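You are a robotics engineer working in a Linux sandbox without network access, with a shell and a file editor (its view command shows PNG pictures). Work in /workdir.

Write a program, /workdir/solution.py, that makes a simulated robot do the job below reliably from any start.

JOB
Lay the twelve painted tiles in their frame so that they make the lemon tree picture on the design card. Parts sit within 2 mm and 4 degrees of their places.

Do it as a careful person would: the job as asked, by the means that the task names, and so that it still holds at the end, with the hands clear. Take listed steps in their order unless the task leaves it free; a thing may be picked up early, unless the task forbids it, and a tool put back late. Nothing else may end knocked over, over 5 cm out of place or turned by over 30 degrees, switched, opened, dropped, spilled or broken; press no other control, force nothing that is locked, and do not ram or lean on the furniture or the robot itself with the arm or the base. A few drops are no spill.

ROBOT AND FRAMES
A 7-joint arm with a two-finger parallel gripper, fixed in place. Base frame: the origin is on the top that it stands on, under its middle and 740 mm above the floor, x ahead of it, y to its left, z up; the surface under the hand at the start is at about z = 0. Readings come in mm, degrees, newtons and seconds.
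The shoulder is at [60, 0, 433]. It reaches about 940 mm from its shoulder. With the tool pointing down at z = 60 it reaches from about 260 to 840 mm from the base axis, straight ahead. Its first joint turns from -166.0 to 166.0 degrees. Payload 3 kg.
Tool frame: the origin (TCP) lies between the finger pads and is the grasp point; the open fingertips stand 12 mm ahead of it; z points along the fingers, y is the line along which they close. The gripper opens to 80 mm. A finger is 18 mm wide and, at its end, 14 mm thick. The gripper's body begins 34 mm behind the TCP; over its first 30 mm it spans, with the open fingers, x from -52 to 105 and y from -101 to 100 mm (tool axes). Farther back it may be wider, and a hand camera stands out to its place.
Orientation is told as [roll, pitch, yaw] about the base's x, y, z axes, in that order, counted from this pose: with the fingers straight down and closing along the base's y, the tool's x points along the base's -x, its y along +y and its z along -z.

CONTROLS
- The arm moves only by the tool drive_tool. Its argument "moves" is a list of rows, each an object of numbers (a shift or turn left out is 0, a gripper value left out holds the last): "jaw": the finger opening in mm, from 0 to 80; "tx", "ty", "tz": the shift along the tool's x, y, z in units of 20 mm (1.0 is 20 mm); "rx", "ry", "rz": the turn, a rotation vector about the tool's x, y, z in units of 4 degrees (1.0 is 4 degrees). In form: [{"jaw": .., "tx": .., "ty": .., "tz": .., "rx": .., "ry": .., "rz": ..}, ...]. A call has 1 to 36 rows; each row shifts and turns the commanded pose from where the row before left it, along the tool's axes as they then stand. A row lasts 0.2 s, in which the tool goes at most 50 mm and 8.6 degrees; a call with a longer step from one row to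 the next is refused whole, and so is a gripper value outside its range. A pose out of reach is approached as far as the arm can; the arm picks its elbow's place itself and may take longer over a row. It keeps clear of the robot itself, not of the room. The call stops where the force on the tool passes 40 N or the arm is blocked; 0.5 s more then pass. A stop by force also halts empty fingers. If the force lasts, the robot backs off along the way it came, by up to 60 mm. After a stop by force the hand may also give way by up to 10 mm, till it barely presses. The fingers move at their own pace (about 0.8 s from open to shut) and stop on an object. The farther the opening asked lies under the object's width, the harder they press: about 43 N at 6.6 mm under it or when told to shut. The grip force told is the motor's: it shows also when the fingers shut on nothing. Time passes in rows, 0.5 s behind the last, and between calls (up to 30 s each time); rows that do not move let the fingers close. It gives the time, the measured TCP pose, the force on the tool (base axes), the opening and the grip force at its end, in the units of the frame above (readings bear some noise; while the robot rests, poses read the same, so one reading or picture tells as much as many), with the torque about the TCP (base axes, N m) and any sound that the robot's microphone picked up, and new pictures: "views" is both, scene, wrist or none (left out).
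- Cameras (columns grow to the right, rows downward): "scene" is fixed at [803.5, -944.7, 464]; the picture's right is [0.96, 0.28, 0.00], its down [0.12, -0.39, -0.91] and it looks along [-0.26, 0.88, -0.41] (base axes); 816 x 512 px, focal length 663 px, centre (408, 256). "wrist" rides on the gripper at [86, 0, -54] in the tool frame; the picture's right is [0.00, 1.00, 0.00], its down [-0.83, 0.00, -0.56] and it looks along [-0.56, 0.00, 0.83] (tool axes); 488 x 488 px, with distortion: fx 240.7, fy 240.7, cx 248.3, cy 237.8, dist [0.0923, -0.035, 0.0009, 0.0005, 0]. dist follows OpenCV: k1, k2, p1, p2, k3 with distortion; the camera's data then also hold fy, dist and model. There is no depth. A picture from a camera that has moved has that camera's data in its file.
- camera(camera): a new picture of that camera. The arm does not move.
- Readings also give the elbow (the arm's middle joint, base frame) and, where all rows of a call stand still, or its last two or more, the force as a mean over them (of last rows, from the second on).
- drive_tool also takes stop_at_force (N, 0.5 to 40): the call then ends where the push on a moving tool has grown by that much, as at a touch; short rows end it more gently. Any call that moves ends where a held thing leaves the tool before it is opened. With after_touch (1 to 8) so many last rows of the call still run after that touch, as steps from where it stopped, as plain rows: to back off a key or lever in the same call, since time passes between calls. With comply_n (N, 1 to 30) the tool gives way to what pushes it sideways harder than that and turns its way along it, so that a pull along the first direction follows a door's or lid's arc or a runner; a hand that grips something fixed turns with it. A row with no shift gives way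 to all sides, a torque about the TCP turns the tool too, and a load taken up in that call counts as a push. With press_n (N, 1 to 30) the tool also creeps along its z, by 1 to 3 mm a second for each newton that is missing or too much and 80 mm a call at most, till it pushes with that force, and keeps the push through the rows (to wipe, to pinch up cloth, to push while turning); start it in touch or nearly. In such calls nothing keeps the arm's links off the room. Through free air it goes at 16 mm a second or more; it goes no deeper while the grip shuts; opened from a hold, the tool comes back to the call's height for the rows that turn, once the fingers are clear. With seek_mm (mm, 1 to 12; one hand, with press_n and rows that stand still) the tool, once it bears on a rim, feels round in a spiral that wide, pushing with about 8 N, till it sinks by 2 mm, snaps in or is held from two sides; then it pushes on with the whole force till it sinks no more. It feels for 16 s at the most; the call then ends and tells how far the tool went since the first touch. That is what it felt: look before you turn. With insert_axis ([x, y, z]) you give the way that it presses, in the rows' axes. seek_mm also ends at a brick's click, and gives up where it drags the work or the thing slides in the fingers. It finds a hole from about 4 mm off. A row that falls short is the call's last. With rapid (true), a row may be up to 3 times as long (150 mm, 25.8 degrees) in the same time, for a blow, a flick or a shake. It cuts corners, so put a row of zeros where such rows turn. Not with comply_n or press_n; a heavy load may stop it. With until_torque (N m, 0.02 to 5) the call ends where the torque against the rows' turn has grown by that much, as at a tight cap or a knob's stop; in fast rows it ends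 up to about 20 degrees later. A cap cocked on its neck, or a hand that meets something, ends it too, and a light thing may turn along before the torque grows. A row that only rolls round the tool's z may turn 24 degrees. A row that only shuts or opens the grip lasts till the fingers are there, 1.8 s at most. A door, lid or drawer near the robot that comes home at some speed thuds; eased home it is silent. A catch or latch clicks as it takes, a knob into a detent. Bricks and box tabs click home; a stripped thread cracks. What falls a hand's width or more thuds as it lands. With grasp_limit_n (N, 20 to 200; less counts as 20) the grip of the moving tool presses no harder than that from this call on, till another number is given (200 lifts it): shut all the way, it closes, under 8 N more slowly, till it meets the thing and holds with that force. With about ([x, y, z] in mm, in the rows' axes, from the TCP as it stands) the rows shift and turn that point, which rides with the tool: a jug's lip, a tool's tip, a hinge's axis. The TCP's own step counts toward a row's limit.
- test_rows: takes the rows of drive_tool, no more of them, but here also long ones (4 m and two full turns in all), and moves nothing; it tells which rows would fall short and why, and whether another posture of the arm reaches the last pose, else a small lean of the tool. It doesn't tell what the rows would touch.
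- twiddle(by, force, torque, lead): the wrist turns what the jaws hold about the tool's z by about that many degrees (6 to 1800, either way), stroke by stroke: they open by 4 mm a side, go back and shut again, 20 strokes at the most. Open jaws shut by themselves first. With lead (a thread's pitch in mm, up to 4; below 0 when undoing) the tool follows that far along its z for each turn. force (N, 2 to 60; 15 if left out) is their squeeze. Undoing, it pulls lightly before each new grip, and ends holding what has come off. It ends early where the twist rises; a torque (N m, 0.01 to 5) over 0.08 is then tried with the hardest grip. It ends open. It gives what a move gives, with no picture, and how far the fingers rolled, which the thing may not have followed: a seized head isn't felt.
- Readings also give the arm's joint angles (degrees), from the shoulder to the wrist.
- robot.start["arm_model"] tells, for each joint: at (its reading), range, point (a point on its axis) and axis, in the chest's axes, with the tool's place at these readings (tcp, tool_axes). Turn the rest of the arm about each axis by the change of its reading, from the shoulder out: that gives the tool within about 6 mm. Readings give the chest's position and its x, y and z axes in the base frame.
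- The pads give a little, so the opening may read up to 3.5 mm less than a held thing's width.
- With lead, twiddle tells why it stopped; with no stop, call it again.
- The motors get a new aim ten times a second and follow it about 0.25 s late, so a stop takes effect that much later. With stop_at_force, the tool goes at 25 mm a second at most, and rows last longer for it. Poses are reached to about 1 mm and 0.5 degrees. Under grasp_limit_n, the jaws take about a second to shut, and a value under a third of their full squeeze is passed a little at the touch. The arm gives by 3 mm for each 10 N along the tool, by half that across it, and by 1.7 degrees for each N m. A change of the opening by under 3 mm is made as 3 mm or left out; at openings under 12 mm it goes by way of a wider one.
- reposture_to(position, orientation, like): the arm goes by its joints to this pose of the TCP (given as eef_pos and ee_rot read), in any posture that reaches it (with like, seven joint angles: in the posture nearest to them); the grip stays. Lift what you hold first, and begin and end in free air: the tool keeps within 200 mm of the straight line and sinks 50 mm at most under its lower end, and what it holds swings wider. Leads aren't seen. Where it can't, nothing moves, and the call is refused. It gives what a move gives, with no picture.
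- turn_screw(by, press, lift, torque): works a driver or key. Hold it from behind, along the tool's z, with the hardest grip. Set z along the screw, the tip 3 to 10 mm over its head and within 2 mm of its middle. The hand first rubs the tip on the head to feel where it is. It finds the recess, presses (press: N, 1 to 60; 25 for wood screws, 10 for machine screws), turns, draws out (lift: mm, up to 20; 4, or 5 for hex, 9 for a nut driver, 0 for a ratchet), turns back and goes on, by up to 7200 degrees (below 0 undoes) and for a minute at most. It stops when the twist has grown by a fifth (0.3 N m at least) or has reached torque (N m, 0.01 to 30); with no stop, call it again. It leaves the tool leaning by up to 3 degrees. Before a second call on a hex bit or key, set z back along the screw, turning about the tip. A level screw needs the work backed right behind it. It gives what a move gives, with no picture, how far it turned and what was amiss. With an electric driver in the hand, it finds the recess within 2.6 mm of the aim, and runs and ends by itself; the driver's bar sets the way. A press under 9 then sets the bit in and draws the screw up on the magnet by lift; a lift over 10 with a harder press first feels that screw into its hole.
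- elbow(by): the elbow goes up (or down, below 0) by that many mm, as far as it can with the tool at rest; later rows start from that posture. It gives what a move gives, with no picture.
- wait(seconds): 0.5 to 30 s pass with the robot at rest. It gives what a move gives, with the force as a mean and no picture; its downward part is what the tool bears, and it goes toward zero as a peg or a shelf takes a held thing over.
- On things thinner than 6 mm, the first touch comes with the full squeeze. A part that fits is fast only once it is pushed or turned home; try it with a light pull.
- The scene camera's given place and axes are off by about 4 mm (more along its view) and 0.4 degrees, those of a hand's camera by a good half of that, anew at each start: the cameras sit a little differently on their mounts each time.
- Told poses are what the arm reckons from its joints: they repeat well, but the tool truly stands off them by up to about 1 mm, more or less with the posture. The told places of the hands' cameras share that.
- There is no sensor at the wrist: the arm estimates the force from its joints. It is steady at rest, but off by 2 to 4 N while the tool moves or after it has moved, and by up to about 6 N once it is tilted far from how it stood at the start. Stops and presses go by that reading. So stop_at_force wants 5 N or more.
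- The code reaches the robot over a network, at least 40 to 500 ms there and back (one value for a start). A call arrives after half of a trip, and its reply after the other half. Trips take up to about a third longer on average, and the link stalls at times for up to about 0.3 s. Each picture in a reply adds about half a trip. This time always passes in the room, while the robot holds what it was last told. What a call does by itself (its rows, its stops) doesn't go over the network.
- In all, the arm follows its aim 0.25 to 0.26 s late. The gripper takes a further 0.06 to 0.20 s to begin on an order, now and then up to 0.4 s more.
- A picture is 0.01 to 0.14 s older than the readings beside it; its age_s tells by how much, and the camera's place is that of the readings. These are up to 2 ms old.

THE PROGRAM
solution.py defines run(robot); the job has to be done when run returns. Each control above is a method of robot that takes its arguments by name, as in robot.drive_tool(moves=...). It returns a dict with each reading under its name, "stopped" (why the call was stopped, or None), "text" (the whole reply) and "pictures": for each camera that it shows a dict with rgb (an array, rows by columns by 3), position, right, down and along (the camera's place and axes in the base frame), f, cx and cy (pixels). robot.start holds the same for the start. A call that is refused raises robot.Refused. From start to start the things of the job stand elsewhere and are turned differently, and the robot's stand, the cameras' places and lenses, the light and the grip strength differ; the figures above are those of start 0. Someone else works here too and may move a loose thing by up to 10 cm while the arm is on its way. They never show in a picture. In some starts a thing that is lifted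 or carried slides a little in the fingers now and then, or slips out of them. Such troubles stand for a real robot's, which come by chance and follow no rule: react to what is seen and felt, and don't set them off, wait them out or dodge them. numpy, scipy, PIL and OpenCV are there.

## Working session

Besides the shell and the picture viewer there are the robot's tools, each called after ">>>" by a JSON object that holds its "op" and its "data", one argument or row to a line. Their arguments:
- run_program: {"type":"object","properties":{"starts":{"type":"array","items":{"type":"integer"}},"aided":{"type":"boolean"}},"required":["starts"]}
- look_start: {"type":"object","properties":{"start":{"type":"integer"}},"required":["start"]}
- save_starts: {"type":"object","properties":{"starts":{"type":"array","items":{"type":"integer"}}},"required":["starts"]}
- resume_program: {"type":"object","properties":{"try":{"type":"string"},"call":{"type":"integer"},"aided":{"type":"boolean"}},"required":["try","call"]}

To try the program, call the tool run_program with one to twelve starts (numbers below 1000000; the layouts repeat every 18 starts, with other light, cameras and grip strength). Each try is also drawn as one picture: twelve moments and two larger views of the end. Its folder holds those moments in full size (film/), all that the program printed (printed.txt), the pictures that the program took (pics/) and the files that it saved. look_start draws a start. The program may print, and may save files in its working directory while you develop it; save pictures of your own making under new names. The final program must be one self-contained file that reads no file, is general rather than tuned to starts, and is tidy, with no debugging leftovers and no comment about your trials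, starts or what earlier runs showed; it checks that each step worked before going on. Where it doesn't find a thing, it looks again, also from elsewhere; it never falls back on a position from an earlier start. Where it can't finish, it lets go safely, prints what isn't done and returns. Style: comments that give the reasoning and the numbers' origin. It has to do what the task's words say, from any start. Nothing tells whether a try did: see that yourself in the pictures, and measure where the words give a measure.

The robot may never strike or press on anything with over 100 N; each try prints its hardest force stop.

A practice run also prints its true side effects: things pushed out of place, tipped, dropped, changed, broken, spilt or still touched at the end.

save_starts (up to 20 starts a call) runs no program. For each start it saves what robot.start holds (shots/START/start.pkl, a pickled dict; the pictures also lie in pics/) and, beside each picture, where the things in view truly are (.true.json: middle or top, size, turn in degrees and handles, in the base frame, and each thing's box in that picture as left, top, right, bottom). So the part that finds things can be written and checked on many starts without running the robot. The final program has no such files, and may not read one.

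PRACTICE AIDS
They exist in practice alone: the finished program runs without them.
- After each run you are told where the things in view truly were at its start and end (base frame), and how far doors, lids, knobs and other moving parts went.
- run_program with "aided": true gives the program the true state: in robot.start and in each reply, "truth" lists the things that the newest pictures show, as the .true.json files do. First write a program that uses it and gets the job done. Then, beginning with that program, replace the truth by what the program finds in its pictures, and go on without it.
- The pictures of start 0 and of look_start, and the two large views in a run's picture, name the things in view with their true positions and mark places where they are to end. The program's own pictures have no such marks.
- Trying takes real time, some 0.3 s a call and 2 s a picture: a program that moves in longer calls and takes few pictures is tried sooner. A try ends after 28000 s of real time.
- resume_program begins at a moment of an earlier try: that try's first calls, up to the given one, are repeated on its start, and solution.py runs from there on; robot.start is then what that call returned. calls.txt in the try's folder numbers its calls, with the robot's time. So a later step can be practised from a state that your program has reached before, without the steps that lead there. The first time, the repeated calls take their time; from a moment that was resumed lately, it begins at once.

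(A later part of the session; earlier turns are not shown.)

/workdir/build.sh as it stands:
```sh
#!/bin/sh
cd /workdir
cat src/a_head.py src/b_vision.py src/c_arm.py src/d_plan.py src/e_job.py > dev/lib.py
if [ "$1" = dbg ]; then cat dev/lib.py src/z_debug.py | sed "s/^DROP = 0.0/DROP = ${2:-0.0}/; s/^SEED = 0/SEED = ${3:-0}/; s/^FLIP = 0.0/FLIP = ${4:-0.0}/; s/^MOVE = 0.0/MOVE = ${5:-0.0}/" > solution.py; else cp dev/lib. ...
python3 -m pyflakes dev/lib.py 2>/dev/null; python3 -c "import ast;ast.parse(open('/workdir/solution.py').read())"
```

```bash
cd /workdir && sed -n 291,545p src/e_job.py; cat src/z_debug.py
```

```text
            target = places[np.unravel_index(promise.argmax(), promise.shape)]
        if not frame_seen:
            raise Trouble("the frame was not found")

    def scene_hints(self):
        """Where the scene camera seems to show the frame and the missing tiles."""
        self.scene = self.arm.look_over()
        view = self.seen_past(self.scene)
        frame = spot_frame(view, SHOULDER + (300.0, 0.0, 0.0), 1800.0, self.table.laid)[0]
        missing = self.table.missing()
        return {"frame": [frame], **(spot_tiles(view, self.table.faces, missing, frame, 1200.0) if missing else {})}

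    # Handling the tiles

    def take(self, cell, grip):
        """From over a tile: look at it once more and grip it. False if the plan no longer fits."""
        arm, table = self.arm, self.table
        before = table.loose[cell]
        if shows_face(arm.pose, before) and self.locate(arm.look(), cell, before) is None:
            raise Trouble(f"{named(cell)} is not where it was")
        if cell in table.laid:
            return False
        change, goal = relative(before, table.loose[cell]), unwound(compose(table.loose[cell], grip))
        if apart(goal, arm.pose) > 15.0 or abs(goal[5] - arm.pose[5]) > 15.0 or abs(change[2]) > 4.0 \
                or slope(change) > 4.0 or not table.can_come_down(cell, goal):
            return False
        if not arm.move([raised(goal, TILE_THICK + 7.0)], 15.0) or arm.feel(goal, 1.0) and arm.pose[2] > goal[2] + 1.0:
            raise Trouble(f"the fingers met something beside {named(cell)}")
        arm.set_jaw(0.0)
        if abs(arm.jaw - (TILE - 1.0)) > 2.5:   # the pads give by 1 mm
            raise Trouble(f"the grip on {named(cell)} failed")
        self.held = cell, relative(raised(goal, arm.pose[2] - goal[2]), table.loose.pop(cell))
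        if not arm.move([raised(goal, HOVER)], 15.0):
            raise Trouble(f"{named(cell)} did not come up")
        return True

    def let_go(self):
        """Open the fingers just enough, so that they push nothing aside, and draw up."""
        self.arm.set_jaw(TILE + 6.0)
        self.held = None
        self.arm.move([raised(self.arm.aim, HOVER)], 12.0)

    def put_in(self, cell, grip):
        """Carry the held tile to its pocket, let it in, and see whether it lies there."""
        arm, table = self.arm, self.table
        for tries in range(5):
            hover = table.hover(cell, grip)
            if hover is None or not self.go(hover):
                raise Trouble(f"the pocket of {named(cell)} is out of reach")
            view = arm.look()
            tile = measure_tile(view, table.faces[cell], [compose(view.hand, self.held[1])], ANYHOW)
            if tile is None:
                raise Trouble(f"{named(cell)} is not in the fingers as it should be")
            held = relative(view.hand, tile)
            # Unless it has slipped, the height at which it was taken tells best where its underside is.
            if slope(held) < 2.0 and abs(held[2] - self.held[1][2]) < 2.0:
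                held[2:5] = self.held[1][2], 0.0, 0.0
            self.held = cell, held
            if slope(held) > 5.0:
                raise Trouble(f"{named(cell)} has tipped in the fingers")
            before = table.frame
            if not self.find_frame(self.seen_past(view)) \
                    and not (self.go(raised(hover, 90.0)) and self.find_frame(self.seen_past(arm.look()))):
                raise Trouble("the frame is not where it was")
            if apart(before, table.frame) > 10.0 or abs(before[5] - table.frame[5]) > 4.0:
                continue
            seat = table.seat(cell)
            goal = unwound(compose(level(*seat[:2], SEATED_Z, seat[5]), inverse(held)))
            if not arm.move([raised(goal, SAFE_Z - FLOOR_Z)], 15.0):
                raise Trouble("a move was stopped")
            arm.feel(raised(goal, -2.0), 9.0, 1.5)
            # Its underside has to be under the ribs' tops, which the arm tells to about 1 mm. If it
            # stops about there again, it is let go: the pocket's bevel leads it in, or a nudge will.
            if FLOOR_Z + arm.pose[2] - goal[2] < RIB_Z - 0.3 + tries:
                break
            arm.move([raised(arm.aim, 20.0)], 10.0)
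        else:
            raise Trouble(f"{named(cell)} does not go into its pocket")
        self.let_go()
        if self.locate(arm.look(), cell, seat) is None:
            raise Trouble(f"{named(cell)} is not in its pocket")

    def put_down(self, goal):
        """Let the held tile down till it touches, about at the pose goal. False if that is out of reach."""
        cell, held = self.held
        if not self.go(raised(goal, HOVER), then=[goal]):
            return False
        if not self.arm.move([raised(goal, SAFE_Z)], 15.0):
            raise Trouble("a move was stopped")
        self.arm.feel(raised(goal, -4.0), 12.0)
        self.table.loose[cell] = level(*to_base(goal, tile_hull(held)).mean(0)[:2], TILE_THICK, goal[5] + held[5])
        self.let_go()
        return True

    def slide(self, cell, touch, shift):
        """From over a tile: press on it with the shut fingers and draw it along."""
        arm, table = self.arm, self.table
        tile = table.loose[cell]
        play = 3.5 + 14.0 * np.tan(np.radians(slope(tile)))     # on a slope, the tips' edge touches first
        if not arm.feel(raised(touch, -6.0), 6.0 + play) or abs(arm.pose[2] - touch[2]) > play:
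            raise Trouble(f"the fingers did not come down on {named(cell)}")
        arm.wipe(shift)
        table.loose[cell] = shifted(tile, (arm.pose - touch)[:3] * (1, 1, 0))

    # Choosing what to do

    def lay_one(self):
        """Lay that tile which is quickest and safest to lay. False if none can be."""
        table = self.table
        plans = []
        for cell in set(table.loose) - {FACE_DOWN, *table.astray()}:
            for grip in table.ways_to_lay(cell, table.loose[cell]):
                pick, tried = unwound(compose(table.loose[cell], grip)), self.attempts[cell, grip[5]]
                cost = effort(self.arm.aim, pick) + effort(pick, table.hover(cell, grip))
                # A deeper grip is worth a detour, and so is one that has not failed before.
                if tried < PATIENCE:
                    plans.append((cost + 80.0 * grip[2] + 150.0 * tried, cell, grip, pick))
        for _, cell, grip, pick in sorted(plans, key=lambda plan: plan[0]):
            if self.go(raised(pick, HOVER), OPEN_JAW, then=[pick]):
                self.attempts[cell, grip[5]] += 1
                if self.take(cell, grip):
                    self.put_in(cell, grip)
                return True
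        return False

    def nudge_one(self):
        """Draw a tile down off the rib, the rim or the tile that it leans on. False if there is none."""
        table = self.table
        for cell in [cell for cell in table.astray() if self.attempts[cell, "nudge"] < 3]:
            ways = ((touch, shift) for shift in table.nudges(cell)
                    for touch in table.touches(cell, table.loose[cell], shift))
            for touch, shift in itertools.islice(ways, 40):
                if self.go(raised(touch, HOVER), 0.0, then=[touch, shifted(touch, shift)]):
                    self.attempts[cell, "nudge"] += 1
                    self.slide(cell, touch, shift)
                    self.inspect(cell, table.loose[cell])
                    return True
        return False

    def slide_one(self, stages):
        """Draw a tile that cannot be taken where it lies to a better place. False if none can be."""
        table = self.table
        for cell in sorted(table.loose, key=lambda cell: apart(table.loose[cell], table.frame)):
            if cell in table.astray() or self.attempts[cell, "slide"] >= PATIENCE:
                continue
            for touch, shift in itertools.islice(table.slides(cell, table.loose[cell], stages), 40):
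                if self.go(raised(touch, HOVER), 0.0, then=[touch, shifted(touch, shift)]):
                    self.attempts[cell, "slide"] += 1
                    self.slide(cell, touch, shift)
                    return True
        return False

    def shift_one(self, cells):
        """Set a tile down elsewhere, if it cannot be laid from where it is. False if none can be."""
        table = self.table
        for cell in [cell for cell in cells if self.attempts[cell, "shift"] < PATIENCE]:
            for hold, spot in itertools.islice(table.stopovers(cell), 12):
                pick = compose(table.loose[cell], hold)
                if self.go(raised(pick, HOVER), OPEN_JAW, then=[pick]):
                    self.attempts[cell, "shift"] += 1
                    if self.take(cell, hold) and not self.put_down(setting_down(spot, self.held[1])):
                        raise Trouble(f"{named(cell)} could not be set down")
                    return True
        return False

    def turn_one(self):
        """Turn over the tile that lies on its face. False if there is none or it cannot be."""
        table = self.table
        if FACE_DOWN not in set(table.loose) - set(table.astray()) or self.attempts[FACE_DOWN, "turn"] >= PATIENCE:
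            return False
        tile = table.loose[FACE_DOWN]
        poses = table.turnover(tile)
        if poses is None or not self.go(raised(poses[0], HOVER), OPEN_JAW, then=[poses[0]]):
            return False
        self.attempts[FACE_DOWN, "turn"] += 1
        if self.take(FACE_DOWN, relative(tile, poses[0])):
            with contextlib.suppress(Trouble):  # if it slips out on the way down, it lands on its edge too
                self.put_down(poses[1])
            self.recover()
            self.straighten()
            if self.go(raised(poses[2], HOVER), 0.0):
                self.arm.move([*poses[2:], raised(poses[3], HOVER)], 8.0)
            self.take_stock(tile)
        return True

    def step(self):
        """Do the next thing that brings the picture on. False if there is nothing more to do."""
        self.straighten()
        # A fallen tile comes first, for it is in the way of the others.
        return (self.nudge_one() or self.shift_one(self.table.astray()) or self.lay_one()
                or self.turn_one() or self.slide_one(1) or self.shift_one(list(self.table.loose)) or self.slide_one(2))

    def recover(self):
        """Leave the hand empty and clear of the table, whatever has happened."""
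        arm, table = self.arm, self.table
        if self.held:
            arm.set_jaw(0.0)
        if arm.pose[2] < TIP + HOVER:
            arm.move([raised(arm.aim, TIP + HOVER + 5.0 - arm.pose[2])], 12.0)
        if not self.held:
            return
        cell, held = self.held
        tile = compose(arm.pose, held)
        if arm.jaw < TILE - 8.0:    # it has slipped out
            self.held = None
            self.inspect(cell, tile)
        elif not any(table.can_come_down(cell, goal, 3.0) and self.put_down(goal)
                     for goal in (setting_down(spot, held) for spot in table.free_spots(cell, tile))):
            arm.feel(raised(arm.aim, TIP - arm.pose[2]))    # there is no better place than under the hand
            self.let_go()

    def prepare(self):
        table = self.table
        if table.faces is None:
            self.read_card()
        if table.frame is None:
            guess = spot_frame(self.seen_past(self.scene), SHOULDER + (300.0, 0.0, 0.0), 1800.0)[0]
            self.take_stock(guess)
        if not self.calibrated:
            self.calibrate()

    def work(self):
        """Lay tiles until a last look from above shows them all, or nothing more can be done."""
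        table = self.table
        doubt = None    # where things may have changed since they were last seen
        for _ in range(40):
            try:
                self.recover()
                if doubt is not None and table.frame is not None:
                    self.watch_card()
                    self.take_stock(doubt)
                self.prepare()
                while self.step():
                    self.watch_card()
                self.take_stock(table.frame)
                if len(table.laid) == len(CELLS) or not self.step():
                    return
                doubt = table.frame
            except (Trouble, self.arm.robot.Refused) as trouble:
                print(f"Looking again: {trouble}.")
                doubt = self.arm.pose
                if self.knocks >= 3:    # something unseen is in the way
                    break
        with contextlib.suppress(Trouble, self.arm.robot.Refused):
            self.recover()


def run(robot):
    job = Job(robot)
    job.work()
    left = [cell + 1 for cell in CELLS if cell not in job.table.laid]
    print(f"Not done: tiles {left} (counted row by row) are not in their places." if left
          else "Done: all twelve tiles lie in the frame as on the card.")


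import pickle, sys
np.set_printoptions(precision=1, suppress=True, linewidth=200)
DROP = 0.0
_log = open("log.txt", "w")
_print = print
def print(*a):
    _print(*a, file=_log, flush=True)
    if str(a[0]).startswith(("Looking", "Done", "Not done")) and "test" not in str(a[0]): _print(*a)
_state = dict(t=0.0, n=0)
_take = Arm.take
def _take2(self, reply):
    _take(self, reply); _state["t"] = reply["time"]; _state["reply"] = reply
    if reply.get("stopped") and "as much as was asked" not in reply["stopped"]: print("    STOP", reply["stopped"][:75], self.pose, reply["ft_force"])
Arm.take = _take2
_look = Arm.look
def _look2(self):
    v = _look(self); _state["n"] += 1
    pickle.dump(dict(pic=v.lens, hand=v.hand, mount=self.mount, jaw=self.jaw, table=_state["job"].table.__dict__, held=_state["job"].held), open(f"v{_state['n']:03d}.pkl", "wb"))
    print(f"    [{_state['t']:.0f}s] look {_state['n']} at", self.pose, "q", np.round(self.joints).astype(int))
    return v
Arm.look = _look2
_drive = Arm.drive
def _drive2(self, poses, jaw=None, **o):
    r = _drive(self, poses, jaw, **o)
    if not r and not o and not _state["reply"]["stopped"]: print("    SHORT", poses[-1], self.pose, np.round(self.joints), _state["reply"]["text"][:300])
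    return r
Arm.drive = _drive2
_cf = Arm.can_follow
def _cf2(self, w):
    r = _cf(self, w)
    if not r: print("    REFUSED", np.array(w)[-1])
    return r
Arm.can_follow = _cf2
def _wrap(cls, name, show=lambda s, a, r: ""):
    f = getattr(cls, name)
    def g(self, *a, **k):
        r = f(self, *a, **k); print(f"  [{_state['t']:.0f}s] {name}", [x for x in a if isinstance(x, int)], r, show(self, a, r)); return r
    setattr(cls, name, g)
def _off(s, c, p):
    o = relative(s.table.seat(c), p); o[5] = wrap(o[5]); return o
_wrap(Job, "read_card", lambda s, a, r: s.table.card)
_wrap(Job, "calibrate", lambda s, a, r: (np.round(s.arm.mount, 2).tolist(), s.table.frame))
_wrap(Arm, "wipe", lambda s, a, r: (a[0], s.pose, _state["reply"]["ft_force"]))
_wrap(Arm, "feel", lambda s, a, r: (sys._getframe(2).f_code.co_name, "off", s.pose - a[0], "held", _state["job"].held and _state["job"].held[1]))
_wrap(Arm, "unwind", lambda s, a, r: np.round(s.joints))
_wrap(Job, "search_tiles", lambda s, a, r: s.table.missing())
_wrap(Job, "find_frame", lambda s, a, r: s.table.frame)
_wrap(Job, "locate", lambda s, a, r: ("SEAT", _off(s, a[1], r)) if a[1] in s.table.laid else "ASTRAY" if a[1] in s.table.astray() else "")
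_wrap(Job, "inspect", lambda s, a, r: (len(s.table.laid), {c: _off(s, c, s.table.loose[c]) for c in s.table.astray()}))
_wrap(Job, "take", lambda s, a, r: (s.arm.jaw, a[1]))
_wrap(Job, "put_down", lambda s, a, r: a[0])
_init = Job.__init__
def _init2(self, robot):
    _state["job"] = self; _state["rng"] = np.random.default_rng(int(abs(robot.start["pictures"]["scene"]["position"][0]) * 100) + SEED); _init(self, robot)
Job.__init__ = _init2
SEED = 0
_put_in = Job.put_in
def _put_in2(self, cell, grip):
    rng = _state["rng"]
    if rng.random() < DROP:
        for _ in range(20):
            kind = rng.random()
            if kind < 0.3: spot = compose(self.table.seat(cell), level(*rng.uniform(-9, 9, 2), 0, rng.uniform(-4, 4))); up = 15.0
            elif kind < 0.55:
                p = rng.uniform(-1, 1, 2); p /= np.abs(p).max()
                spot = compose(self.table.frame, level(*(p * (np.divide(FRAME, 2) + rng.uniform(-3, 22))), 0, rng.uniform(-180, 180))); up = 0.0
            else: spot = compose(self.table.frame, level(*rng.uniform(-1, 1, 2) * (150, 122), 0, rng.uniform(-180, 180) if kind < 0.7 else 90 * rng.integers(4) + rng.uniform(-8, 8))); up = 0.0
            hand = raised(setting_down(spot, self.held[1]), HOVER - up)
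            if self.go(hand):
                self.arm.set_jaw(62.0); print("  DROPPED", cell, relative(self.table.frame, spot)); raise Trouble("test drop")
    _put_in(self, cell, grip)
Job.put_in = _put_in2

FLIP = 0.0
MOVE = 0.0
_wrap(Job, "turn_one")
_fb = find_back
def find_back(view, near, size):
    if _state.get("fake") is not None: return measure_tile(view, _state["job"].table.faces[_state["fake"]], [near], ANYHOW)
    return _fb(view, near, size)
_ts = Job.take_stock
def _ts2(self, target):
    _state["fake"] = None; _ts(self, target)
Job.take_stock = _ts2
_step = Job.step
def _step2(self):
    rng, t = _state["rng"], self.table
    if FLIP and FACE_DOWN not in t.loose and not t.missing() and not t.astray() and rng.random() < FLIP:
        for cell in rng.permutation(list(t.loose)).tolist():
            t.loose[FACE_DOWN] = t.loose.pop(cell); _state["fake"] = cell
            if t.turnover(t.loose[FACE_DOWN]) is not None or next(t.stopovers(FACE_DOWN), None):
                print("  FLIPPING", cell)
                for _ in range(3):
                    if _state["fake"] is not None and not self.turn_one(): self.shift_one([FACE_DOWN])
                print("  FLIPPED", cell, t.loose.get(FACE_DOWN)); self.attempts[FACE_DOWN, "turn"] = self.attempts[FACE_DOWN, "shift"] = 0
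                if _state["fake"] is None:
                    if FACE_DOWN in t.loose and rng.random() < 0.6:
                        hold = level(0, 0, 5.0, 0); pick = compose(t.loose[FACE_DOWN], hold)
                        if self.go(raised(pick, HOVER), OPEN_JAW) and self.take(FACE_DOWN, hold):
                            for _ in range(20):
                                spot = compose(t.frame, level(*rng.uniform(-1, 1, 2) * (150, 122), 0, rng.uniform(-180, 180)))
                                if self.go(raised(setting_down(spot, self.held[1]), HOVER - 15)):
                                    self.arm.set_jaw(62.0); print("  DROPPED back", relative(t.frame, spot)); raise Trouble("test drop")
                    break
            _state["fake"] = None; t.loose[cell] = t.loose.pop(FACE_DOWN)
    if MOVE and rng.random() < MOVE:
        d = rng.uniform(15, 100) * heading(rng.uniform(0, 360))
        t.frame = t.frame + np.r_[d, 0, 0, rng.uniform(-25, 25)]; print("  MOVED frame belief", t.frame)
    return _step(self)
Job.step = _step2
```

```bash
cd /workdir && ./build.sh dbg 0.0 0 && tail -5 solution.py && cp -r src src_bak5
```

```text
    if MOVE and rng.random() < MOVE:
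        d = rng.uniform(15, 100) * heading(rng.uniform(0, 360))
        t.frame = t.frame + np.r_[d, 0, 0, rng.uniform(-25, 25)]; print("  MOVED frame belief", t.frame)
    return _step(self)
Job.step = _step2
```

>>> {"op": "run_program", "data": {
  "starts": [32,33,34,35,36,37,38,39,40]
}}

```text
start 32: the program ran to its end; ended at 650 s after 304 calls; force stops 1, the hardest at 56 N; side effects: none; picture: runs/031_start32/film.png
truly, at the start (base frame, mm): tile frame middle [500.0, 347.0, 10.0], turned -5.0 degrees; painted tile middle [178.0, 7.0, 6.0], turned -33.0 degrees; painted tile middle [778.0, -3.0, 6.0], turned -13.0 degrees; painted tile middle [485.0, 49.0, 6.0], turned 172.0 degrees; painted tile middle [401.0, 157.0, 6.0], turned 87.0 degrees; painted tile middle [281.0, 178.0, 6.0], turned -129.0 degrees; painted tile middle [92.0, 296.0, 6.0], turned -153.0 degrees; painted tile middle [524.0, 171.0, 6.0], turned -134.0 degrees; painted tile middle [730.0, 219.0, 6.0], turned 16.0 degrees; painted tile middle [313.0, 51.0, 7.0], turned 170.0 degrees; painted tile middle [673.0, 100.0, 7.0], turned 72.0 degrees; painted tile middle [272.0, 343.0, 7.0], turned 70.0 degrees; painted tile middle [839.0, 190.0, 7.0], turned -86.0 degrees
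truly, at the end (base frame, mm): tile frame middle [500.0, 347.0, 10.0], turned -5.0 degrees; painted tile middle [581.0, 282.0, 18.0], turned 176.0 degrees; painted tile middle [524.0, 286.0, 18.0], turned 175.0 degrees; painted tile middle [466.0, 291.0, 18.0], turned 175.0 degrees; painted tile middle [408.0, 296.0, 18.0], turned 175.0 degrees; painted tile middle [586.0, 340.0, 18.0], turned 175.0 degrees; painted tile middle [529.0, 344.0, 18.0], turned 175.0 degrees; painted tile middle [471.0, 349.0, 18.0], turned 175.0 degrees; painted tile middle [413.0, 353.0, 18.0], turned 175.0 degrees; painted tile middle [591.0, 397.0, 19.0], turned 175.0 degrees; painted tile middle [534.0, 402.0, 19.0], turned 175.0 degrees; painted tile middle [475.0, 407.0, 19.0], turned 175.0 degrees; painted tile middle [417.0, 412.0, 19.0], turned 175.0 degrees
Looking again: tile 11 is not where it was.
Done: all twelve tiles lie in the frame as on the card.

start 33: the program ran to its end; ended at 479 s after 261 calls; force stops 1, the hardest at 40 N; side effects: none; picture: runs/031_start33/film.png
truly, at the start (base frame, mm): tile frame middle [516.0, -142.0, 10.0], turned -41.0 degrees; painted tile middle [589.0, -402.0, 6.0], turned 148.0 degrees; painted tile middle [260.0, -200.0, 6.0], turned -156.0 degrees; painted tile middle [728.0, -274.0, 6.0], turned -172.0 degrees; painted tile middle [336.0, 8.0, 6.0], turned -156.0 degrees; painted tile middle [421.0, -508.0, 6.0], turned -16.0 degrees; painted tile middle [796.0, -342.0, 6.0], turned 151.0 degrees; painted tile middle [250.0, -89.0, 6.0], turned -58.0 degrees; painted tile middle [221.0, 146.0, 6.0], turned 89.0 degrees; painted tile middle [677.0, -486.0, 7.0], turned 16.0 degrees; painted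 tile middle [211.0, 24.0, 7.0], turned 29.0 degrees; painted tile middle [780.0, -178.0, 7.0], turned -60.0 degrees; painted tile middle [383.0, 136.0, 7.0], turned -162.0 degrees; design card middle [671.0, 49.0, 133.0], turned -45.0 degrees
truly, at the end (base frame, mm): tile frame middle [570.0, -171.0, 10.0], turned -46.0 degrees; painted tile middle [551.0, -68.0, 18.0], turned -46.0 degrees; painted tile middle [591.0, -110.0, 18.0], turned -46.0 degrees; painted tile middle [632.0, -152.0, 18.0], turned -46.0 degrees; painted tile middle [672.0, -194.0, 18.0], turned -47.0 degrees; painted tile middle [510.0, -109.0, 18.0], turned -46.0 degrees; painted tile middle [550.0, -151.0, 18.0], turned -46.0 degrees; painted tile middle [590.0, -192.0, 18.0], turned -46.0 degrees; painted tile middle [631.0, -234.0, 18.0], turned -46.0 degrees; painted tile middle [468.0, -149.0, 19.0], turned -46.0 degrees; painted tile middle [508.0, -191.0, 19.0], turned -46.0 degrees; painted tile middle [549.0, -233.0, 19.0], turned -46.0 degrees; painted tile middle [588.0, -274.0, 19.0], turned -46.0 degrees; design card middle [671.0, 49.0, 133.0], turned -45.0 degrees
Done: all twelve tiles lie in the frame as on the card.

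start 34: the program ran to its end; ended at 565 s after 327 calls; force stops 0; side effects: none; picture: runs/031_start34/film.png
truly, at the start (base frame, mm): tile frame middle [467.0, -85.0, 10.0], turned -45.0 degrees; painted tile middle [737.0, -234.0, 6.0], turned 71.0 degrees; painted tile middle [269.0, 165.0, 6.0], turned -79.0 degrees; painted tile middle [415.0, -326.0, 6.0], turned -140.0 degrees; painted tile middle [331.0, 79.0, 6.0], turned 128.0 degrees; painted tile middle [556.0, -284.0, 6.0], turned 173.0 degrees; painted tile middle [651.0, -184.0, 6.0], turned 147.0 degrees; painted tile middle [195.0, -9.0, 6.0], turned 23.0 degrees; painted tile middle [397.0, 240.0, 6.0], turned -70.0 degrees; painted tile middle [675.0, -389.0, 7.0], turned 32.0 degrees; painted tile middle [425.0, 131.0, 7.0], turned 69.0 degrees; painted tile middle [790.0, -129.0, 7.0], turned 59.0 degrees; painted tile middle [356.0, 318.0, 7.0], turned -37.0 degrees
truly, at the end (base frame, mm): tile frame middle [467.0, -85.0, 10.0], turned -45.0 degrees; painted tile middle [447.0, 18.0, 18.0], turned -45.0 degrees; painted tile middle [487.0, -23.0, 18.0], turned -46.0 degrees; painted tile middle [528.0, -65.0, 18.0], turned -45.0 degrees; painted tile middle [569.0, -105.0, 18.0], turned -45.0 degrees; painted tile middle [405.0, -23.0, 18.0], turned -45.0 degrees; painted tile middle [446.0, -64.0, 18.0], turned -45.0 degrees; painted tile middle [487.0, -105.0, 18.0], turned -45.0 degrees; painted tile middle [528.0, -146.0, 18.0], turned -45.0 degrees; painted tile middle [365.0, -64.0, 19.0], turned -45.0 degrees; painted tile middle [405.0, -105.0, 19.0], turned -45.0 degrees; painted tile middle [446.0, -146.0, 19.0], turned -45.0 degrees;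 painted tile middle [487.0, -188.0, 19.0], turned -45.0 degrees; design card middle [667.0, 163.0, 133.0], turned -41.0 degrees
Looking again: a move was stopped.
Looking again: a move was stopped.
Done: all twelve tiles lie in the frame as on the card.

start 35: the program ran to its end; ended at 453 s after 273 calls; force stops 0; side effects: none; picture: runs/031_start35/film.png
truly, at the start (base frame, mm): tile frame middle [452.0, -113.0, 10.0], turned -131.0 degrees; painted tile middle [671.0, -184.0, 6.0], turned -151.0 degrees; painted tile middle [420.0, 96.0, 6.0], turned -144.0 degrees; painted tile middle [547.0, -321.0, 6.0], turned 33.0 degrees; painted tile middle [297.0, 280.0, 6.0], turned 118.0 degrees; painted tile middle [610.0, -259.0, 6.0], turned 172.0 degrees; painted tile middle [725.0, -297.0, 6.0], turned 75.0 degrees; painted tile middle [210.0, -119.0, 6.0], turned -139.0 degrees; painted tile middle [350.0, 177.0, 6.0], turned -49.0 degrees; painted tile middle [456.0, -392.0, 7.0], turned 0.0 degrees; painted tile middle [333.0, 43.0, 7.0], turned -158.0 degrees; painted tile middle [749.0, -102.0, 7.0], turned 175.0 degrees; painted tile middle [256.0, 92.0, 7.0], turned -18.0 degrees; design card middle [649.0, 153.0, 133.0], turned -35.0 degrees
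truly, at the end (base frame, mm): tile frame middle [452.0, -113.0, 10.0], turned -131.0 degrees; painted tile middle [351.0, -141.0, 18.0], turned 49.0 degrees; painted tile middle [389.0, -97.0, 18.0], turned 49.0 degrees; painted tile middle [426.0, -53.0, 18.0], turned 49.0 degrees; painted tile middle [464.0, -9.0, 18.0], turned 49.0 degrees; painted tile middle [395.0, -178.0, 18.0], turned 49.0 degrees; painted tile middle [433.0, -135.0, 18.0], turned 50.0 degrees; painted tile middle [470.0, -91.0, 18.0], turned 49.0 degrees; painted tile middle [509.0, -47.0, 18.0], turned 49.0 degrees; painted tile middle [439.0, -216.0, 19.0], turned 49.0 degrees; painted tile middle [476.0, -172.0, 19.0], turned 49.0 degrees; painted tile middle [515.0, -129.0, 19.0], turned 50.0 degrees; painted tile middle [552.0, -85.0, 19.0], turned 49.0 degrees; design card middle [649.0, 153.0, 133.0], turned -35.0 degrees
Looking again: a move was stopped.
Done: all twelve tiles lie in the frame as on the card.

start 36: the program ran to its end; ended at 449 s after 251 calls; force stops 0; side effects: none; picture: runs/031_start36/film.png
truly, at the start (base frame, mm): tile frame middle [534.0, -112.0, 10.0], turned 46.0 degrees; painted tile middle [809.0, -359.0, 6.0], turned 31.0 degrees; painted tile middle [260.0, -29.0, 6.0], turned -82.0 degrees; painted tile middle [839.0, -259.0, 6.0], turned 136.0 degrees; painted tile middle [536.0, 153.0, 6.0], turned -55.0 degrees; painted tile middle [584.0, -339.0, 6.0], turned 32.0 degrees; painted tile middle [671.0, -369.0, 6.0], turned -134.0 degrees; painted tile middle [339.0, -91.0, 6.0], turned 50.0 degrees; painted tile middle [291.0, 140.0, 6.0], turned 22.0 degrees; painted tile middle [739.0, -211.0, 7.0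], turned 89.0 degrees; painted tile middle [386.0, 29.0, 7.0], turned -78.0 degrees; painted tile middle [500.0, -427.0, 7.0], turned -124.0 degrees; painted tile middle [412.0, 132.0, 7.0], turned 131.0 degrees
truly, at the end (base frame, mm): tile frame middle [534.0, -112.0, 10.0], turned 46.0 degrees; painted tile middle [432.0, -135.0, 18.0], turned 47.0 degrees; painted tile middle [472.0, -93.0, 18.0], turned 47.0 degrees; painted tile middle [512.0, -51.0, 18.0], turned 46.0 degrees; painted tile middle [552.0, -9.0, 18.0], turned 46.0 degrees; painted tile middle [474.0, -175.0, 18.0], turned 46.0 degrees; painted tile middle [514.0, -133.0, 18.0], turned 47.0 degrees; painted tile middle [554.0, -90.0, 18.0], turned 46.0 degrees; painted tile middle [594.0, -49.0, 18.0], turned 46.0 degrees; painted tile middle [517.0, -215.0, 19.0], turned 47.0 degrees; painted tile middle [556.0, -173.0, 19.0], turned 47.0 degrees; painted tile middle [596.0, -131.0, 19.0], turned 46.0 degrees; painted tile middle [637.0, -89.0, 19.0], turned 47.0 degrees; design card middle [763.0, 46.0, 133.0], turned -41.0 degrees
Done: all twelve tiles lie in the frame as on the card.

start 37: the program ran to its end; ended at 558 s after 285 calls; force stops 0; side effects: none; picture: runs/031_start37/film.png
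truly, at the start (base frame, mm): tile frame middle [348.0, -305.0, 10.0], turned 4.0 degrees; painted tile middle [546.0, -278.0, 6.0], turned -12.0 degrees; painted tile middle [325.0, -605.0, 6.0], turned -112.0 degrees; painted tile middle [722.0, -369.0, 6.0], turned -177.0 degrees; painted tile middle [6.0, -312.0, 6.0], turned 162.0 degrees; painted tile middle [643.0, -475.0, 6.0], turned -19.0 degrees; painted tile middle [594.0, -159.0, 6.0], turned 99.0 degrees; painted tile middle [375.0, -522.0, 6.0], turned -82.0 degrees; painted tile middle [84.0, -176.0, 6.0], turned 29.0 degrees; painted tile middle [706.0, -144.0, 7.0], turned 48.0 degrees; painted tile middle [141.0, -298.0, 7.0], turned 32.0 degrees; painted tile middle [513.0, -518.0, 7.0], turned -86.0 degrees; painted tile middle [-2.0, -401.0, 7.0], turned -77.0 degrees; design card middle [342.0, -48.0, 133.0], turned 4.0 degrees
truly, at the end (base frame, mm): tile frame middle [348.0, -305.0, 10.0], turned 4.0 degrees; painted tile middle [257.0, -254.0, 18.0], turned 5.0 degrees; painted tile middle [315.0, -249.0, 18.0], turned 5.0 degrees; painted tile middle [373.0, -244.0, 18.0], turned 4.0 degrees; painted tile middle [431.0, -240.0, 18.0], turned 4.0 degrees; painted tile middle [261.0, -312.0, 18.0], turned 4.0 degrees; painted tile middle [319.0, -307.0, 18.0], turned 4.0 degrees; painted tile middle [377.0, -302.0, 18.0], turned 4.0 degrees; painted tile middle [435.0, -298.0, 18.0], turned 5.0 degrees; painted tile middle [266.0, -369.0, 19.0], turned 5.0 degrees; painted tile middle [324.0, -365.0, 19.0], turned 5.0 degrees; painted tile middle [382.0, -360.0, 19.0], turned 4.0 degrees; painted tile middle [440.0, -356.0, 19.0], turned 4.0 degrees; design card middle [342.0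, -48.0, 133.0], turned 4.0 degrees
Done: all twelve tiles lie in the frame as on the card.

start 38: the program ran to its end; ended at 551 s after 309 calls; force stops 0; side effects: none; picture: runs/031_start38/film.png
truly, at the start (base frame, mm): tile frame middle [446.0, 214.0, 10.0], turned 77.0 degrees; painted tile middle [725.0, 407.0, 6.0], turned 111.0 degrees; painted tile middle [37.0, 317.0, 6.0], turned 141.0 degrees; painted tile middle [728.0, -1.0, 6.0], turned 110.0 degrees; painted tile middle [245.0, 220.0, 6.0], turned 176.0 degrees; painted tile middle [692.0, 200.0, 6.0], turned 54.0 degrees; painted tile middle [693.0, 507.0, 6.0], turned -149.0 degrees; painted tile middle [254.0, 128.0, 6.0], turned 107.0 degrees; painted tile middle [210.0, 367.0, 6.0], turned 173.0 degrees; painted tile middle [679.0, 314.0, 7.0], turned -41.0 degrees; painted tile middle [169.0, 469.0, 7.0], turned -103.0 degrees; painted tile middle [693.0, 103.0, 7.0], turned 40.0 degrees; painted tile middle [142.0, 263.0, 7.0], turned 134.0 degrees; design card middle [419.0, 557.0, 133.0], turned -1.0 degrees
truly, at the end (base frame, mm): tile frame middle [446.0, 214.0, 10.0], turned 77.0 degrees; painted tile middle [370.0, 142.0, 18.0], turned 77.0 degrees; painted tile middle [384.0, 198.0, 18.0], turned 77.0 degrees; painted tile middle [396.0, 254.0, 18.0], turned 78.0 degrees; painted tile middle [409.0, 311.0, 18.0], turned 77.0 degrees; painted tile middle [427.0, 129.0, 18.0], turned 77.0 degrees; painted tile middle [440.0, 185.0, 18.0], turned 77.0 degrees; painted tile middle [453.0, 242.0, 18.0], turned 78.0 degrees; painted tile middle [466.0, 299.0, 18.0], turned 77.0 degrees; painted tile middle [484.0, 116.0, 19.0], turned 77.0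 degrees; painted tile middle [497.0, 173.0, 19.0], turned 77.0 degrees; painted tile middle [509.0, 229.0, 19.0], turned 77.0 degrees; painted tile middle [522.0, 286.0, 19.0], turned 78.0 degrees; design card middle [419.0, 557.0, 133.0], turned -1.0 degrees
Looking again: a move was stopped.
Looking again: a move was stopped.
Done: all twelve tiles lie in the frame as on the card.

start 39: the program ran to its end; ended at 499 s after 253 calls; force stops 0; side effects: none; picture: runs/031_start39/film.png
truly, at the start (base frame, mm): tile frame middle [479.0, -51.0, 10.0], turned -53.0 degrees; painted tile middle [760.0, -192.0, 6.0], turned -56.0 degrees; painted tile middle [275.0, -144.0, 6.0], turned -52.0 degrees; painted tile middle [853.0, -222.0, 6.0], turned -134.0 degrees; painted tile middle [192.0, 2.0, 6.0], turned 13.0 degrees; painted tile middle [648.0, -370.0, 6.0], turned -150.0 degrees; painted tile middle [635.0, -226.0, 6.0], turned -163.0 degrees; painted tile middle [404.0, -265.0, 6.0], turned -52.0 degrees; painted tile middle [266.0, 280.0, 6.0], turned -130.0 degrees; painted tile middle [520.0, -440.0, 7.0], turned 35.0 degrees; painted tile middle [290.0, 154.0, 7.0], turned 109.0 degrees; painted tile middle [536.0, -279.0, 7.0], turned -87.0 degrees; painted tile middle [399.0, 197.0, 7.0], turned -99.0 degrees; design card middle [718.0, 92.0, 133.0], turned -50.0 degrees
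truly, at the end (base frame, mm): tile frame middle [479.0, -51.0, 10.0], turned -53.0 degrees; painted tile middle [474.0, 53.0, 18.0], turned -53.0 degrees; painted tile middle [508.0, 7.0, 18.0], turned -53.0 degrees; painted tile middle [543.0, -40.0, 18.0], turned -53.0 degrees; painted tile middle [578.0, -87.0, 18.0], turned -53.0 degrees; painted tile middle [428.0, 18.0, 18.0], turned -53.0 degrees; painted tile middle [463.0, -28.0, 18.0], turned -53.0 degrees; painted tile middle [496.0, -74.0, 18.0], turned -53.0 degrees; painted tile middle [531.0, -121.0, 18.0], turned -53.0 degrees; painted tile middle [381.0, -16.0, 19.0], turned -53.0 degrees; painted tile middle [416.0, -63.0, 19.0], turned -53.0 degrees; painted tile middle [450.0, -109.0, 19.0], turned -53.0 degrees; painted tile middle [485.0, -156.0, 19.0], turned -53.0 degrees; design card middle [718.0, 92.0, 133.0], turned -50.0 degrees
Looking again: the grip on tile 5 failed.
Done: all twelve tiles lie in the frame as on the card.

start 40: the program ran to its end; ended at 620 s after 379 calls; force stops 1, the hardest at 40 N; side effects: none; picture: runs/031_start40/film.png
truly, at the start (base frame, mm): tile frame middle [524.0, 131.0, 10.0], turned -136.0 degrees; painted tile middle [328.0, -244.0, 6.0], turned 9.0 degrees; painted tile middle [649.0, 328.0, 6.0], turned 33.0 degrees; painted tile middle [475.0, -116.0, 6.0], turned 21.0 degrees; painted tile middle [682.0, 254.0, 6.0], turned 141.0 degrees; painted tile middle [399.0, -34.0, 6.0], turned -156.0 degrees; painted tile middle [271.0, -111.0, 6.0], turned -137.0 degrees; painted tile middle [495.0, 353.0, 6.0], turned 145.0 degrees; painted tile middle [831.0, 275.0, 6.0], turned 62.0 degrees; painted tile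 middle [272.0, 254.0, 7.0], turned 150.0 degrees; painted tile middle [745.0, 191.0, 7.0], turned -174.0 degrees; painted tile middle [427.0, 254.0, 7.0], turned -62.0 degrees; painted tile middle [691.0, 466.0, 7.0], turned -122.0 degrees; design card middle [732.0, -101.0, 133.0], turned -134.0 degrees
truly, at the end (base frame, mm): tile frame middle [524.0, 131.0, 10.0], turned -136.0 degrees; painted tile middle [626.0, 149.0, 18.0], turned -136.0 degrees; painted tile middle [585.0, 108.0, 18.0], turned -136.0 degrees; painted tile middle [542.0, 69.0, 18.0], turned -136.0 degrees; painted tile middle [501.0, 28.0, 18.0], turned -136.0 degrees; painted tile middle [587.0, 191.0, 18.0], turned -136.0 degrees; painted tile middle [545.0, 150.0, 18.0], turned -136.0 degrees; painted tile middle [503.0, 111.0, 18.0], turned -136.0 degrees; painted tile middle [460.0, 71.0, 18.0], turned -136.0 degrees; painted tile middle [546.0, 233.0, 19.0], turned -136.0 degrees; painted tile middle [504.0, 193.0, 19.0], turned -136.0 degrees; painted tile middle [462.0, 153.0, 19.0], turned -136.0 degrees; painted tile middle [421.0, 112.0, 19.0], turned -137.0 degrees; design card middle [732.0, -101.0, 133.0], turned -134.0 degrees
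Looking again: tile 1 did not come up.
Looking again: a move was stopped.
Looking again: a move was stopped.
Looking again: tile 8 did not come up.
Looking again: a move was stopped.
Looking again: tile 6 did not come up.
Done: all twelve tiles lie in the frame as on the card.
```

```bash
cd /workdir && for s in 32 33 34 35 38 39 40; do echo "== $s"; grep -n -B3 -A3 -E "Looking|passed|force on" runs/031_start$s/log.txt | cut -c1-230 | head -60; done
```

```text
== 32
51-  [169s] locate [3] [ 408.4  295.9   24.7    0.8   -0.1 -185. ] ('SEAT', array([ 0.3, -0.2,  0.2,  0.7, -0.1, -0.4]))
52-    [176s] look 17 at [273.4 339.1  61.1   0.3   0.  -20.2] q [ 68  34  -1 145  46   1  41]
53-  [176s] locate [10] None 
54:Looking again: tile 11 is not where it was.
55-    [182s] look 18 at [219.4 354.1 297.9   0.2   0.  -15. ] q [100 -17 -36 157 -16  39  93]
56-  [182s] find_frame [] True [ 498.9  347.1   18.3   -0.    -0.1 -184.6]
57-  [182s] search_tiles [] None []
--
116-  [398s] locate [7] [ 413.3  353.    25.1    0.3   -0.1 -184.6] ('SEAT', array([-0.1,  0.2,  0.5,  0.6, -0.2, -0.2]))
117-  [398s] turn_one [] False 
118-  [408s] feel [] True ('slide', 'off', array([0.5, 0.1, 6.7, 0.1, 0.4, 0. ]), 'held', None)
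119:    STOP stopped in row 8: the force on the tool passed its limit at 56 N (the readi [339.9  51.6  25.2   0.    0.3  10.9] [-1.5, -0.7, 0.2]
120-  [413s] wipe [] None (array([50.,  0.,  0.]), array([340.3,  51.8,  75.8,   0.1,   0.2,  11. ]), [-1.1, -0.7, -1.1])
121-    [417s] look 37 at [327.6  51.6  66.    0.2  -0.1  -9.8] q [  1  32  14 168  21 -20   3]
122-  [417s] locate [8] [324.9  50.5  12.9   0.2  -0.8 169.8] 
== 33
163-  [420s] take [9] True (53.2, array([0. , 0. , 8.3, 0. , 0. , 0. ]))
164-    [425s] look 41 at [ 542.7 -226.8   67.    -0.4   -0.2  -46. ] q [-15  40  -8 125  17  16   8]
165-  [425s] find_frame [] True [ 570.6 -171.8   17.7   -0.1   -0.   -45.9]
166:    STOP stopped in row 12: the force on the tool passed its limit at 40 N (the read [ 508.7 -189.8   36.8    0.2    0.1  -46. ] [-0.7, -1.2, -1.0]
167-  [430s] feel [] True ('put_in', 'off', array([0.7, 0.7, 6.4, 0.2, 0.1, 0.1]), 'held', array([ 1.1, -0. , -7.7,  0. ,  0. ,  0.2]))
168-    [433s] look 42 at [ 508.4 -190.2   81.2    0.2    0.1  -46. ] q [-14  34  -6 134  19  12   9]
169-  [433s] locate [9] [ 507.8 -190.3   26.4   -0.1   -0.1  -45.6] ('SEAT', array([-1.4,  0. ,  2. , -0.1, -0.1,  0.3]))
== 34
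98-  [284s] feel [] False ('take', 'off', array([ 0.5,  0.5, -0.3,  0.1, -0.3, -0.1]), 'held', None)
99-  [287s] take [8] True (52.9, array([0. , 0. , 8.3, 0. , 0. , 0. ]))
100-    STOP stopped in row 16: the held thing left the tool; the commanded pose is now  [ 401.1 -101.8   65.5   -0.1   -0.2  -44.5] [0.6, -1.4, -2.1]
101:Looking again: a move was stopped.
102-    [294s] look 34 at [ 411.4 -112.4  147.3   -0.3   -0.1  -45. ] q [  4  13 -16 159  22   9  11]
103-  [294s] locate [8] [ 410.1 -112.5   39.9   -0.     1.1  319.5] ASTRAY
104-    [296s] look 35 at [ 410.9 -112.    79.5    0.3    0.1  -40.6] q [-14  28   3 154  31  -2  -2]
--
155-  [447s] feel [] False ('take', 'off', array([ 0.1,  0. ,  0. ,  0.1,  0.3, -0.1]), 'held', None)
156-  [450s] take [1] True (52.9, array([ 0. ,  0. ,  8.3,  0. ,  0. , 90. ]))
157-    STOP stopped in row 9: the held thing left the tool; the commanded pose is now t [485.7  39.1  65.8   0.2   0.   39.5] [-0.4, -1.1, -1.7]
158:Looking again: a move was stopped.
159-    [456s] look 48 at [495.8  49.3 146.6   0.   -0.2  45. ] q [ -6  19  10 147 -13  14 -29]
160-  [456s] locate [1] None 
161-  [456s] inspect [1] None (11, {})
== 35
85-  [233s] feel [] False ('take', 'off', array([-0.7, -0.5,  0.2, -0.3,  0.2, -0.3]), 'held', None)
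86-  [236s] take [9] True (53.0, array([0. , 0. , 8.3, 0. , 0. , 0. ]))
87-    STOP stopped in row 18: the held thing left the tool; the commanded pose is now  [467.  -92.6  66.4   0.    0.2  85.7] [-1.1, 0.0, -0.8]
88:Looking again: a move was stopped.
89-    [243s] look 31 at [467.  -77.9 146.9  -0.2   0.1  89.9] q [-24  17  10 152 -15  12 -90]
90-  [243s] locate [9] [454.5 -81.2  39.   -0.3   0.8  96.1] ASTRAY
91-    [246s] look 32 at [454.6 -81.5  79.7   0.2  -0.1  96.1] q [-18  29   2 149 -23   2 -90]
== 38
30-  [88s] feel [] False ('take', 'off', array([-0.8, -0. ,  1.1, -0.2, -0.1,  0.1]), 'held', None)
31-  [91s] take [4] True (53.6, array([0. , 0. , 3.3, 0. , 0. , 0. ]))
32-    STOP stopped in row 11: the held thing left the tool; the commanded pose is now  [442.7 177.7  61.2  -0.1   0.   77. ] [0.4, -0.1, -2.9]
33:Looking again: a move was stopped.
34-    [98s] look 12 at [446.3 192.2 146.8  -0.1  -0.2  75.2] q [ 43  18 -13 149  18  14 -62]
35-  [98s] locate [4] [463.3 178.5  30.   -5.8  -1.   75.3] ASTRAY
36-    [101s] look 13 at [463.8 178.3  79.7   0.1   0.2  75.2] q [ 33  32  -5 142  22   7 -68]
--
174-  [481s] feel [] False ('take', 'off', array([ 0.1, -0.5, -0.7,  0.1,  0.3,  0.3]), 'held', None)
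175-  [484s] take [5] True (53.2, array([  0. ,   0. ,   8.3,   0. ,   0. , 270. ]))
176-    STOP stopped in row 14: the held thing left the tool; the commanded pose is now  [535.4 251.8  65.6   0.3  -0.5  25.8] [-0.4, 0.1, 0.2]
177:Looking again: a move was stopped.
178-    [491s] look 47 at [548.  259.2 146.6  -0.3   0.   30. ] q [ 22  30   5 125  -7  25   3]
179-  [491s] locate [5] [550.8 268.8  40.7  11.9 -11.  125. ] ASTRAY
180-    [494s] look 48 at [551.3 269.5  80.    0.2   0.   35.1] q [ 22  40   5 120  -9  20   0]
== 39
95-    [311s] look 33 at [ 650.8 -366.2   65.9   -0.1    0.2   29.6] q [-36  58   5  85  -8  37 -57]
96-  [311s] locate [4] [ 647.4 -369.6   13.    -0.4   -0.4  209.9] 
97-  [316s] feel [] False ('take', 'off', array([ 0.1, -0.3, -0.2,  0.1,  0.3,  0.2]), 'held', None)
98:Looking again: the grip on tile 5 failed.
99-    [324s] look 34 at [ 598.3 -398.7  297.9    0.     0.    29.6] q [-43  29   7  98  -4  53 -64]
100-  [324s] find_frame [] True [479.4 -50.   17.7  -0.1  -0.  -53.6]
101-  [324s] search_tiles [] None []
== 40
97-  [275s] locate [0] [ 327.7 -241.8   10.6    0.7   -0.8    9.3] 
98-  [279s] feel [] False ('take', 'off', array([ 0.5, -0.1, -0.6, -0.2,  0. , -0.2]), 'held', None)
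99-    STOP stopped in row 6: the held thing left the tool; the commanded pose is now t [ 328.5 -241.7   65.4    0.3   -0.1   99.2] [-1.2, -1.6, -1.7]
100:Looking again: tile 1 did not come up.
101-    [286s] look 34 at [ 325.1 -228.   147.2   -0.1    0.1  105. ] q [ -68   12   19  162  -32    8 -123]
102-  [286s] locate [0] [ 329.9 -242.8   12.3   -3.9   -1.8   10.2] 
103-  [286s] inspect [0] None (8, {})
--
111-  [308s] feel [] False ('take', 'off', array([-0. ,  0.8, -0.1, -0.1,  0.4, -0.2]), 'held', None)
112-  [311s] take [0] True (53.0, array([  0. ,   0. ,   8.3,   0. ,   0. , 270. ]))
113-    STOP stopped in row 16: the held thing left the tool; the commanded pose is now  [462.2 -25.1  65.1  -0.1   0.3  29.3] [-1.3, -3.2, -0.5]
114:Looking again: a move was stopped.
115-    [318s] look 37 at [475.4 -18.  147.1  -0.3   0.1  29.9] q [-17  17  11 152 -16  12 -20]
116-  [318s] locate [0] [453.9 -44.    9.3   5.2  -1.  112.6] 
117-  [318s] inspect [0] None (8, {})
--
123-  [331s] feel [] False ('take', 'off', array([ 0.2,  0.4, -0.8,  0.2, -0.2, -0.2]), 'held', None)
124-  [334s] take [0] True (53.0, array([  0. ,   0. ,   8.3,   0. ,   0. , 270. ]))
125-    STOP stopped in row 13: the held thing left the tool; the commanded pose is now  [557.  127.9  65.8   0.1   0.1 105.9] [-1.7, -0.6, -1.4]
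126:Looking again: a move was stopped.
127-    [341s] look 40 at [553.  142.6 147.   -0.2   0.1 105. ] q [-16  30  28 132 -34  25 -65]
128-  [341s] locate [0] [546.3 112.4  34.3   1.8  -1.2 182.3] ASTRAY
129-    [345s] look 41 at [545.9 111.9  80.2   0.1   0.1  92.3] q [-10  38  17 130 -38  17 -51]
--
168-  [428s] locate [7] [756.  295.2  11.9   0.1  -0.5  62.4] 
169-  [432s] feel [] False ('take', 'off', array([ 0.5,  0. , -0.9,  0.3,  0.1,  0. ]), 'held', None)
170-    STOP stopped in row 5: the held thing left the tool; the commanded pose is now t [756.7 294.9  59.7   0.3   0.  -27.6] [-1.5, -0.3, -2.6]
171:Looking again: tile 8 did not come up.
172-    [438s] look 48 at [769.4 287.5 147.1   0.2  -0.1 -29.9] q [ 38  65 -26  63  28  57  40]
173-  [438s] locate [7] [757.2 294.5   9.7   1.1   0.2  63. ] 
174-  [438s] inspect [7] None (9, {})
--
185-  [469s] feel [] False ('take', 'off', array([-0.1,  0.5, -0.1, -0.1,  0. , -0.3]), 'held', None)
186-  [473s] take [7] True (53.0, array([ 0. ,  0. ,  8.3,  0. ,  0. , 90. ]))
187-    STOP stopped in row 5: the held thing left the tool; the commanded pose is now t [721.9 262.3  66.2  -0.4   0.2 126.6] [-1.1, -0.7, -0.8]
188:Looking again: a move was stopped.
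189-    [477s] look 52 at [714.5 275.9 146.9  -0.2  -0.1 119.8] q [ 20  50   4  86  -4  44 -95]
190-  [477s] locate [7] [734.5 271.5  12.3  -0.1  -0.1  47.4] 
191-  [477s] inspect [7] None (9, {})
--
208-  [527s] locate [5] [ 350.7 -110.9   11.9   -0.     0.1  222.8] 
209-  [532s] feel [] False ('take', 'off', array([ 0.3, -0.2, -0.6, -0.1, -0.1, -0.1]), 'held', None)
210-    STOP stopped in row 6: the held thing left the tool; the commanded pose is now t [ 350.6 -111.3   61.8    0.1    0.   -47.3] [0.8, -1.7, -2.4]
211:Looking again: tile 6 did not come up.
212-    [538s] look 58 at [ 361.6 -121.8  147.1    0.3    0.   -44.8] q [ 15  12 -25 164  45   7 -10]
213-  [538s] locate [5] [ 351.1 -110.8   12.7   -0.2    1.6  222.9] 
214-  [538s] inspect [5] None (10, {})
--
227-    [579s] look 62 at [543.9 151.8  81.8  -0.5   0.5  43.5] q [ 22  35  -4 131   6  14 -30]
228-  [579s] locate [5] [ 545.   152.7   23.5   -0.2   -1.  -136.2] ('SEAT', array([-1. , -0. , -0. , -0.2, -0.8, -0.1]))
229-  [579s] turn_one [] False 
230:    STOP stopped in row 24: the force on the tool passed its limit at 40 N (the read [683.4 461.6  26.3   0.  -15.1  36.3] [-0.7, -1.3, 0.1]
231-  [588s] feel [] True ('slide', 'off', array([-0.5, -1.4,  5.7, -0. , -0.1, -0.3]), 'held', None)
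232-    SHORT [662.5 449.8  76.3  -0.  -15.3  36.3] [661.5 449.7  70.   -0.3 -15.1  36.4] [41. 62. -4. 81.  7. 22. -4.] time: 592.3
233-eef_pos: [661.5, 449.7, 70.0]
```

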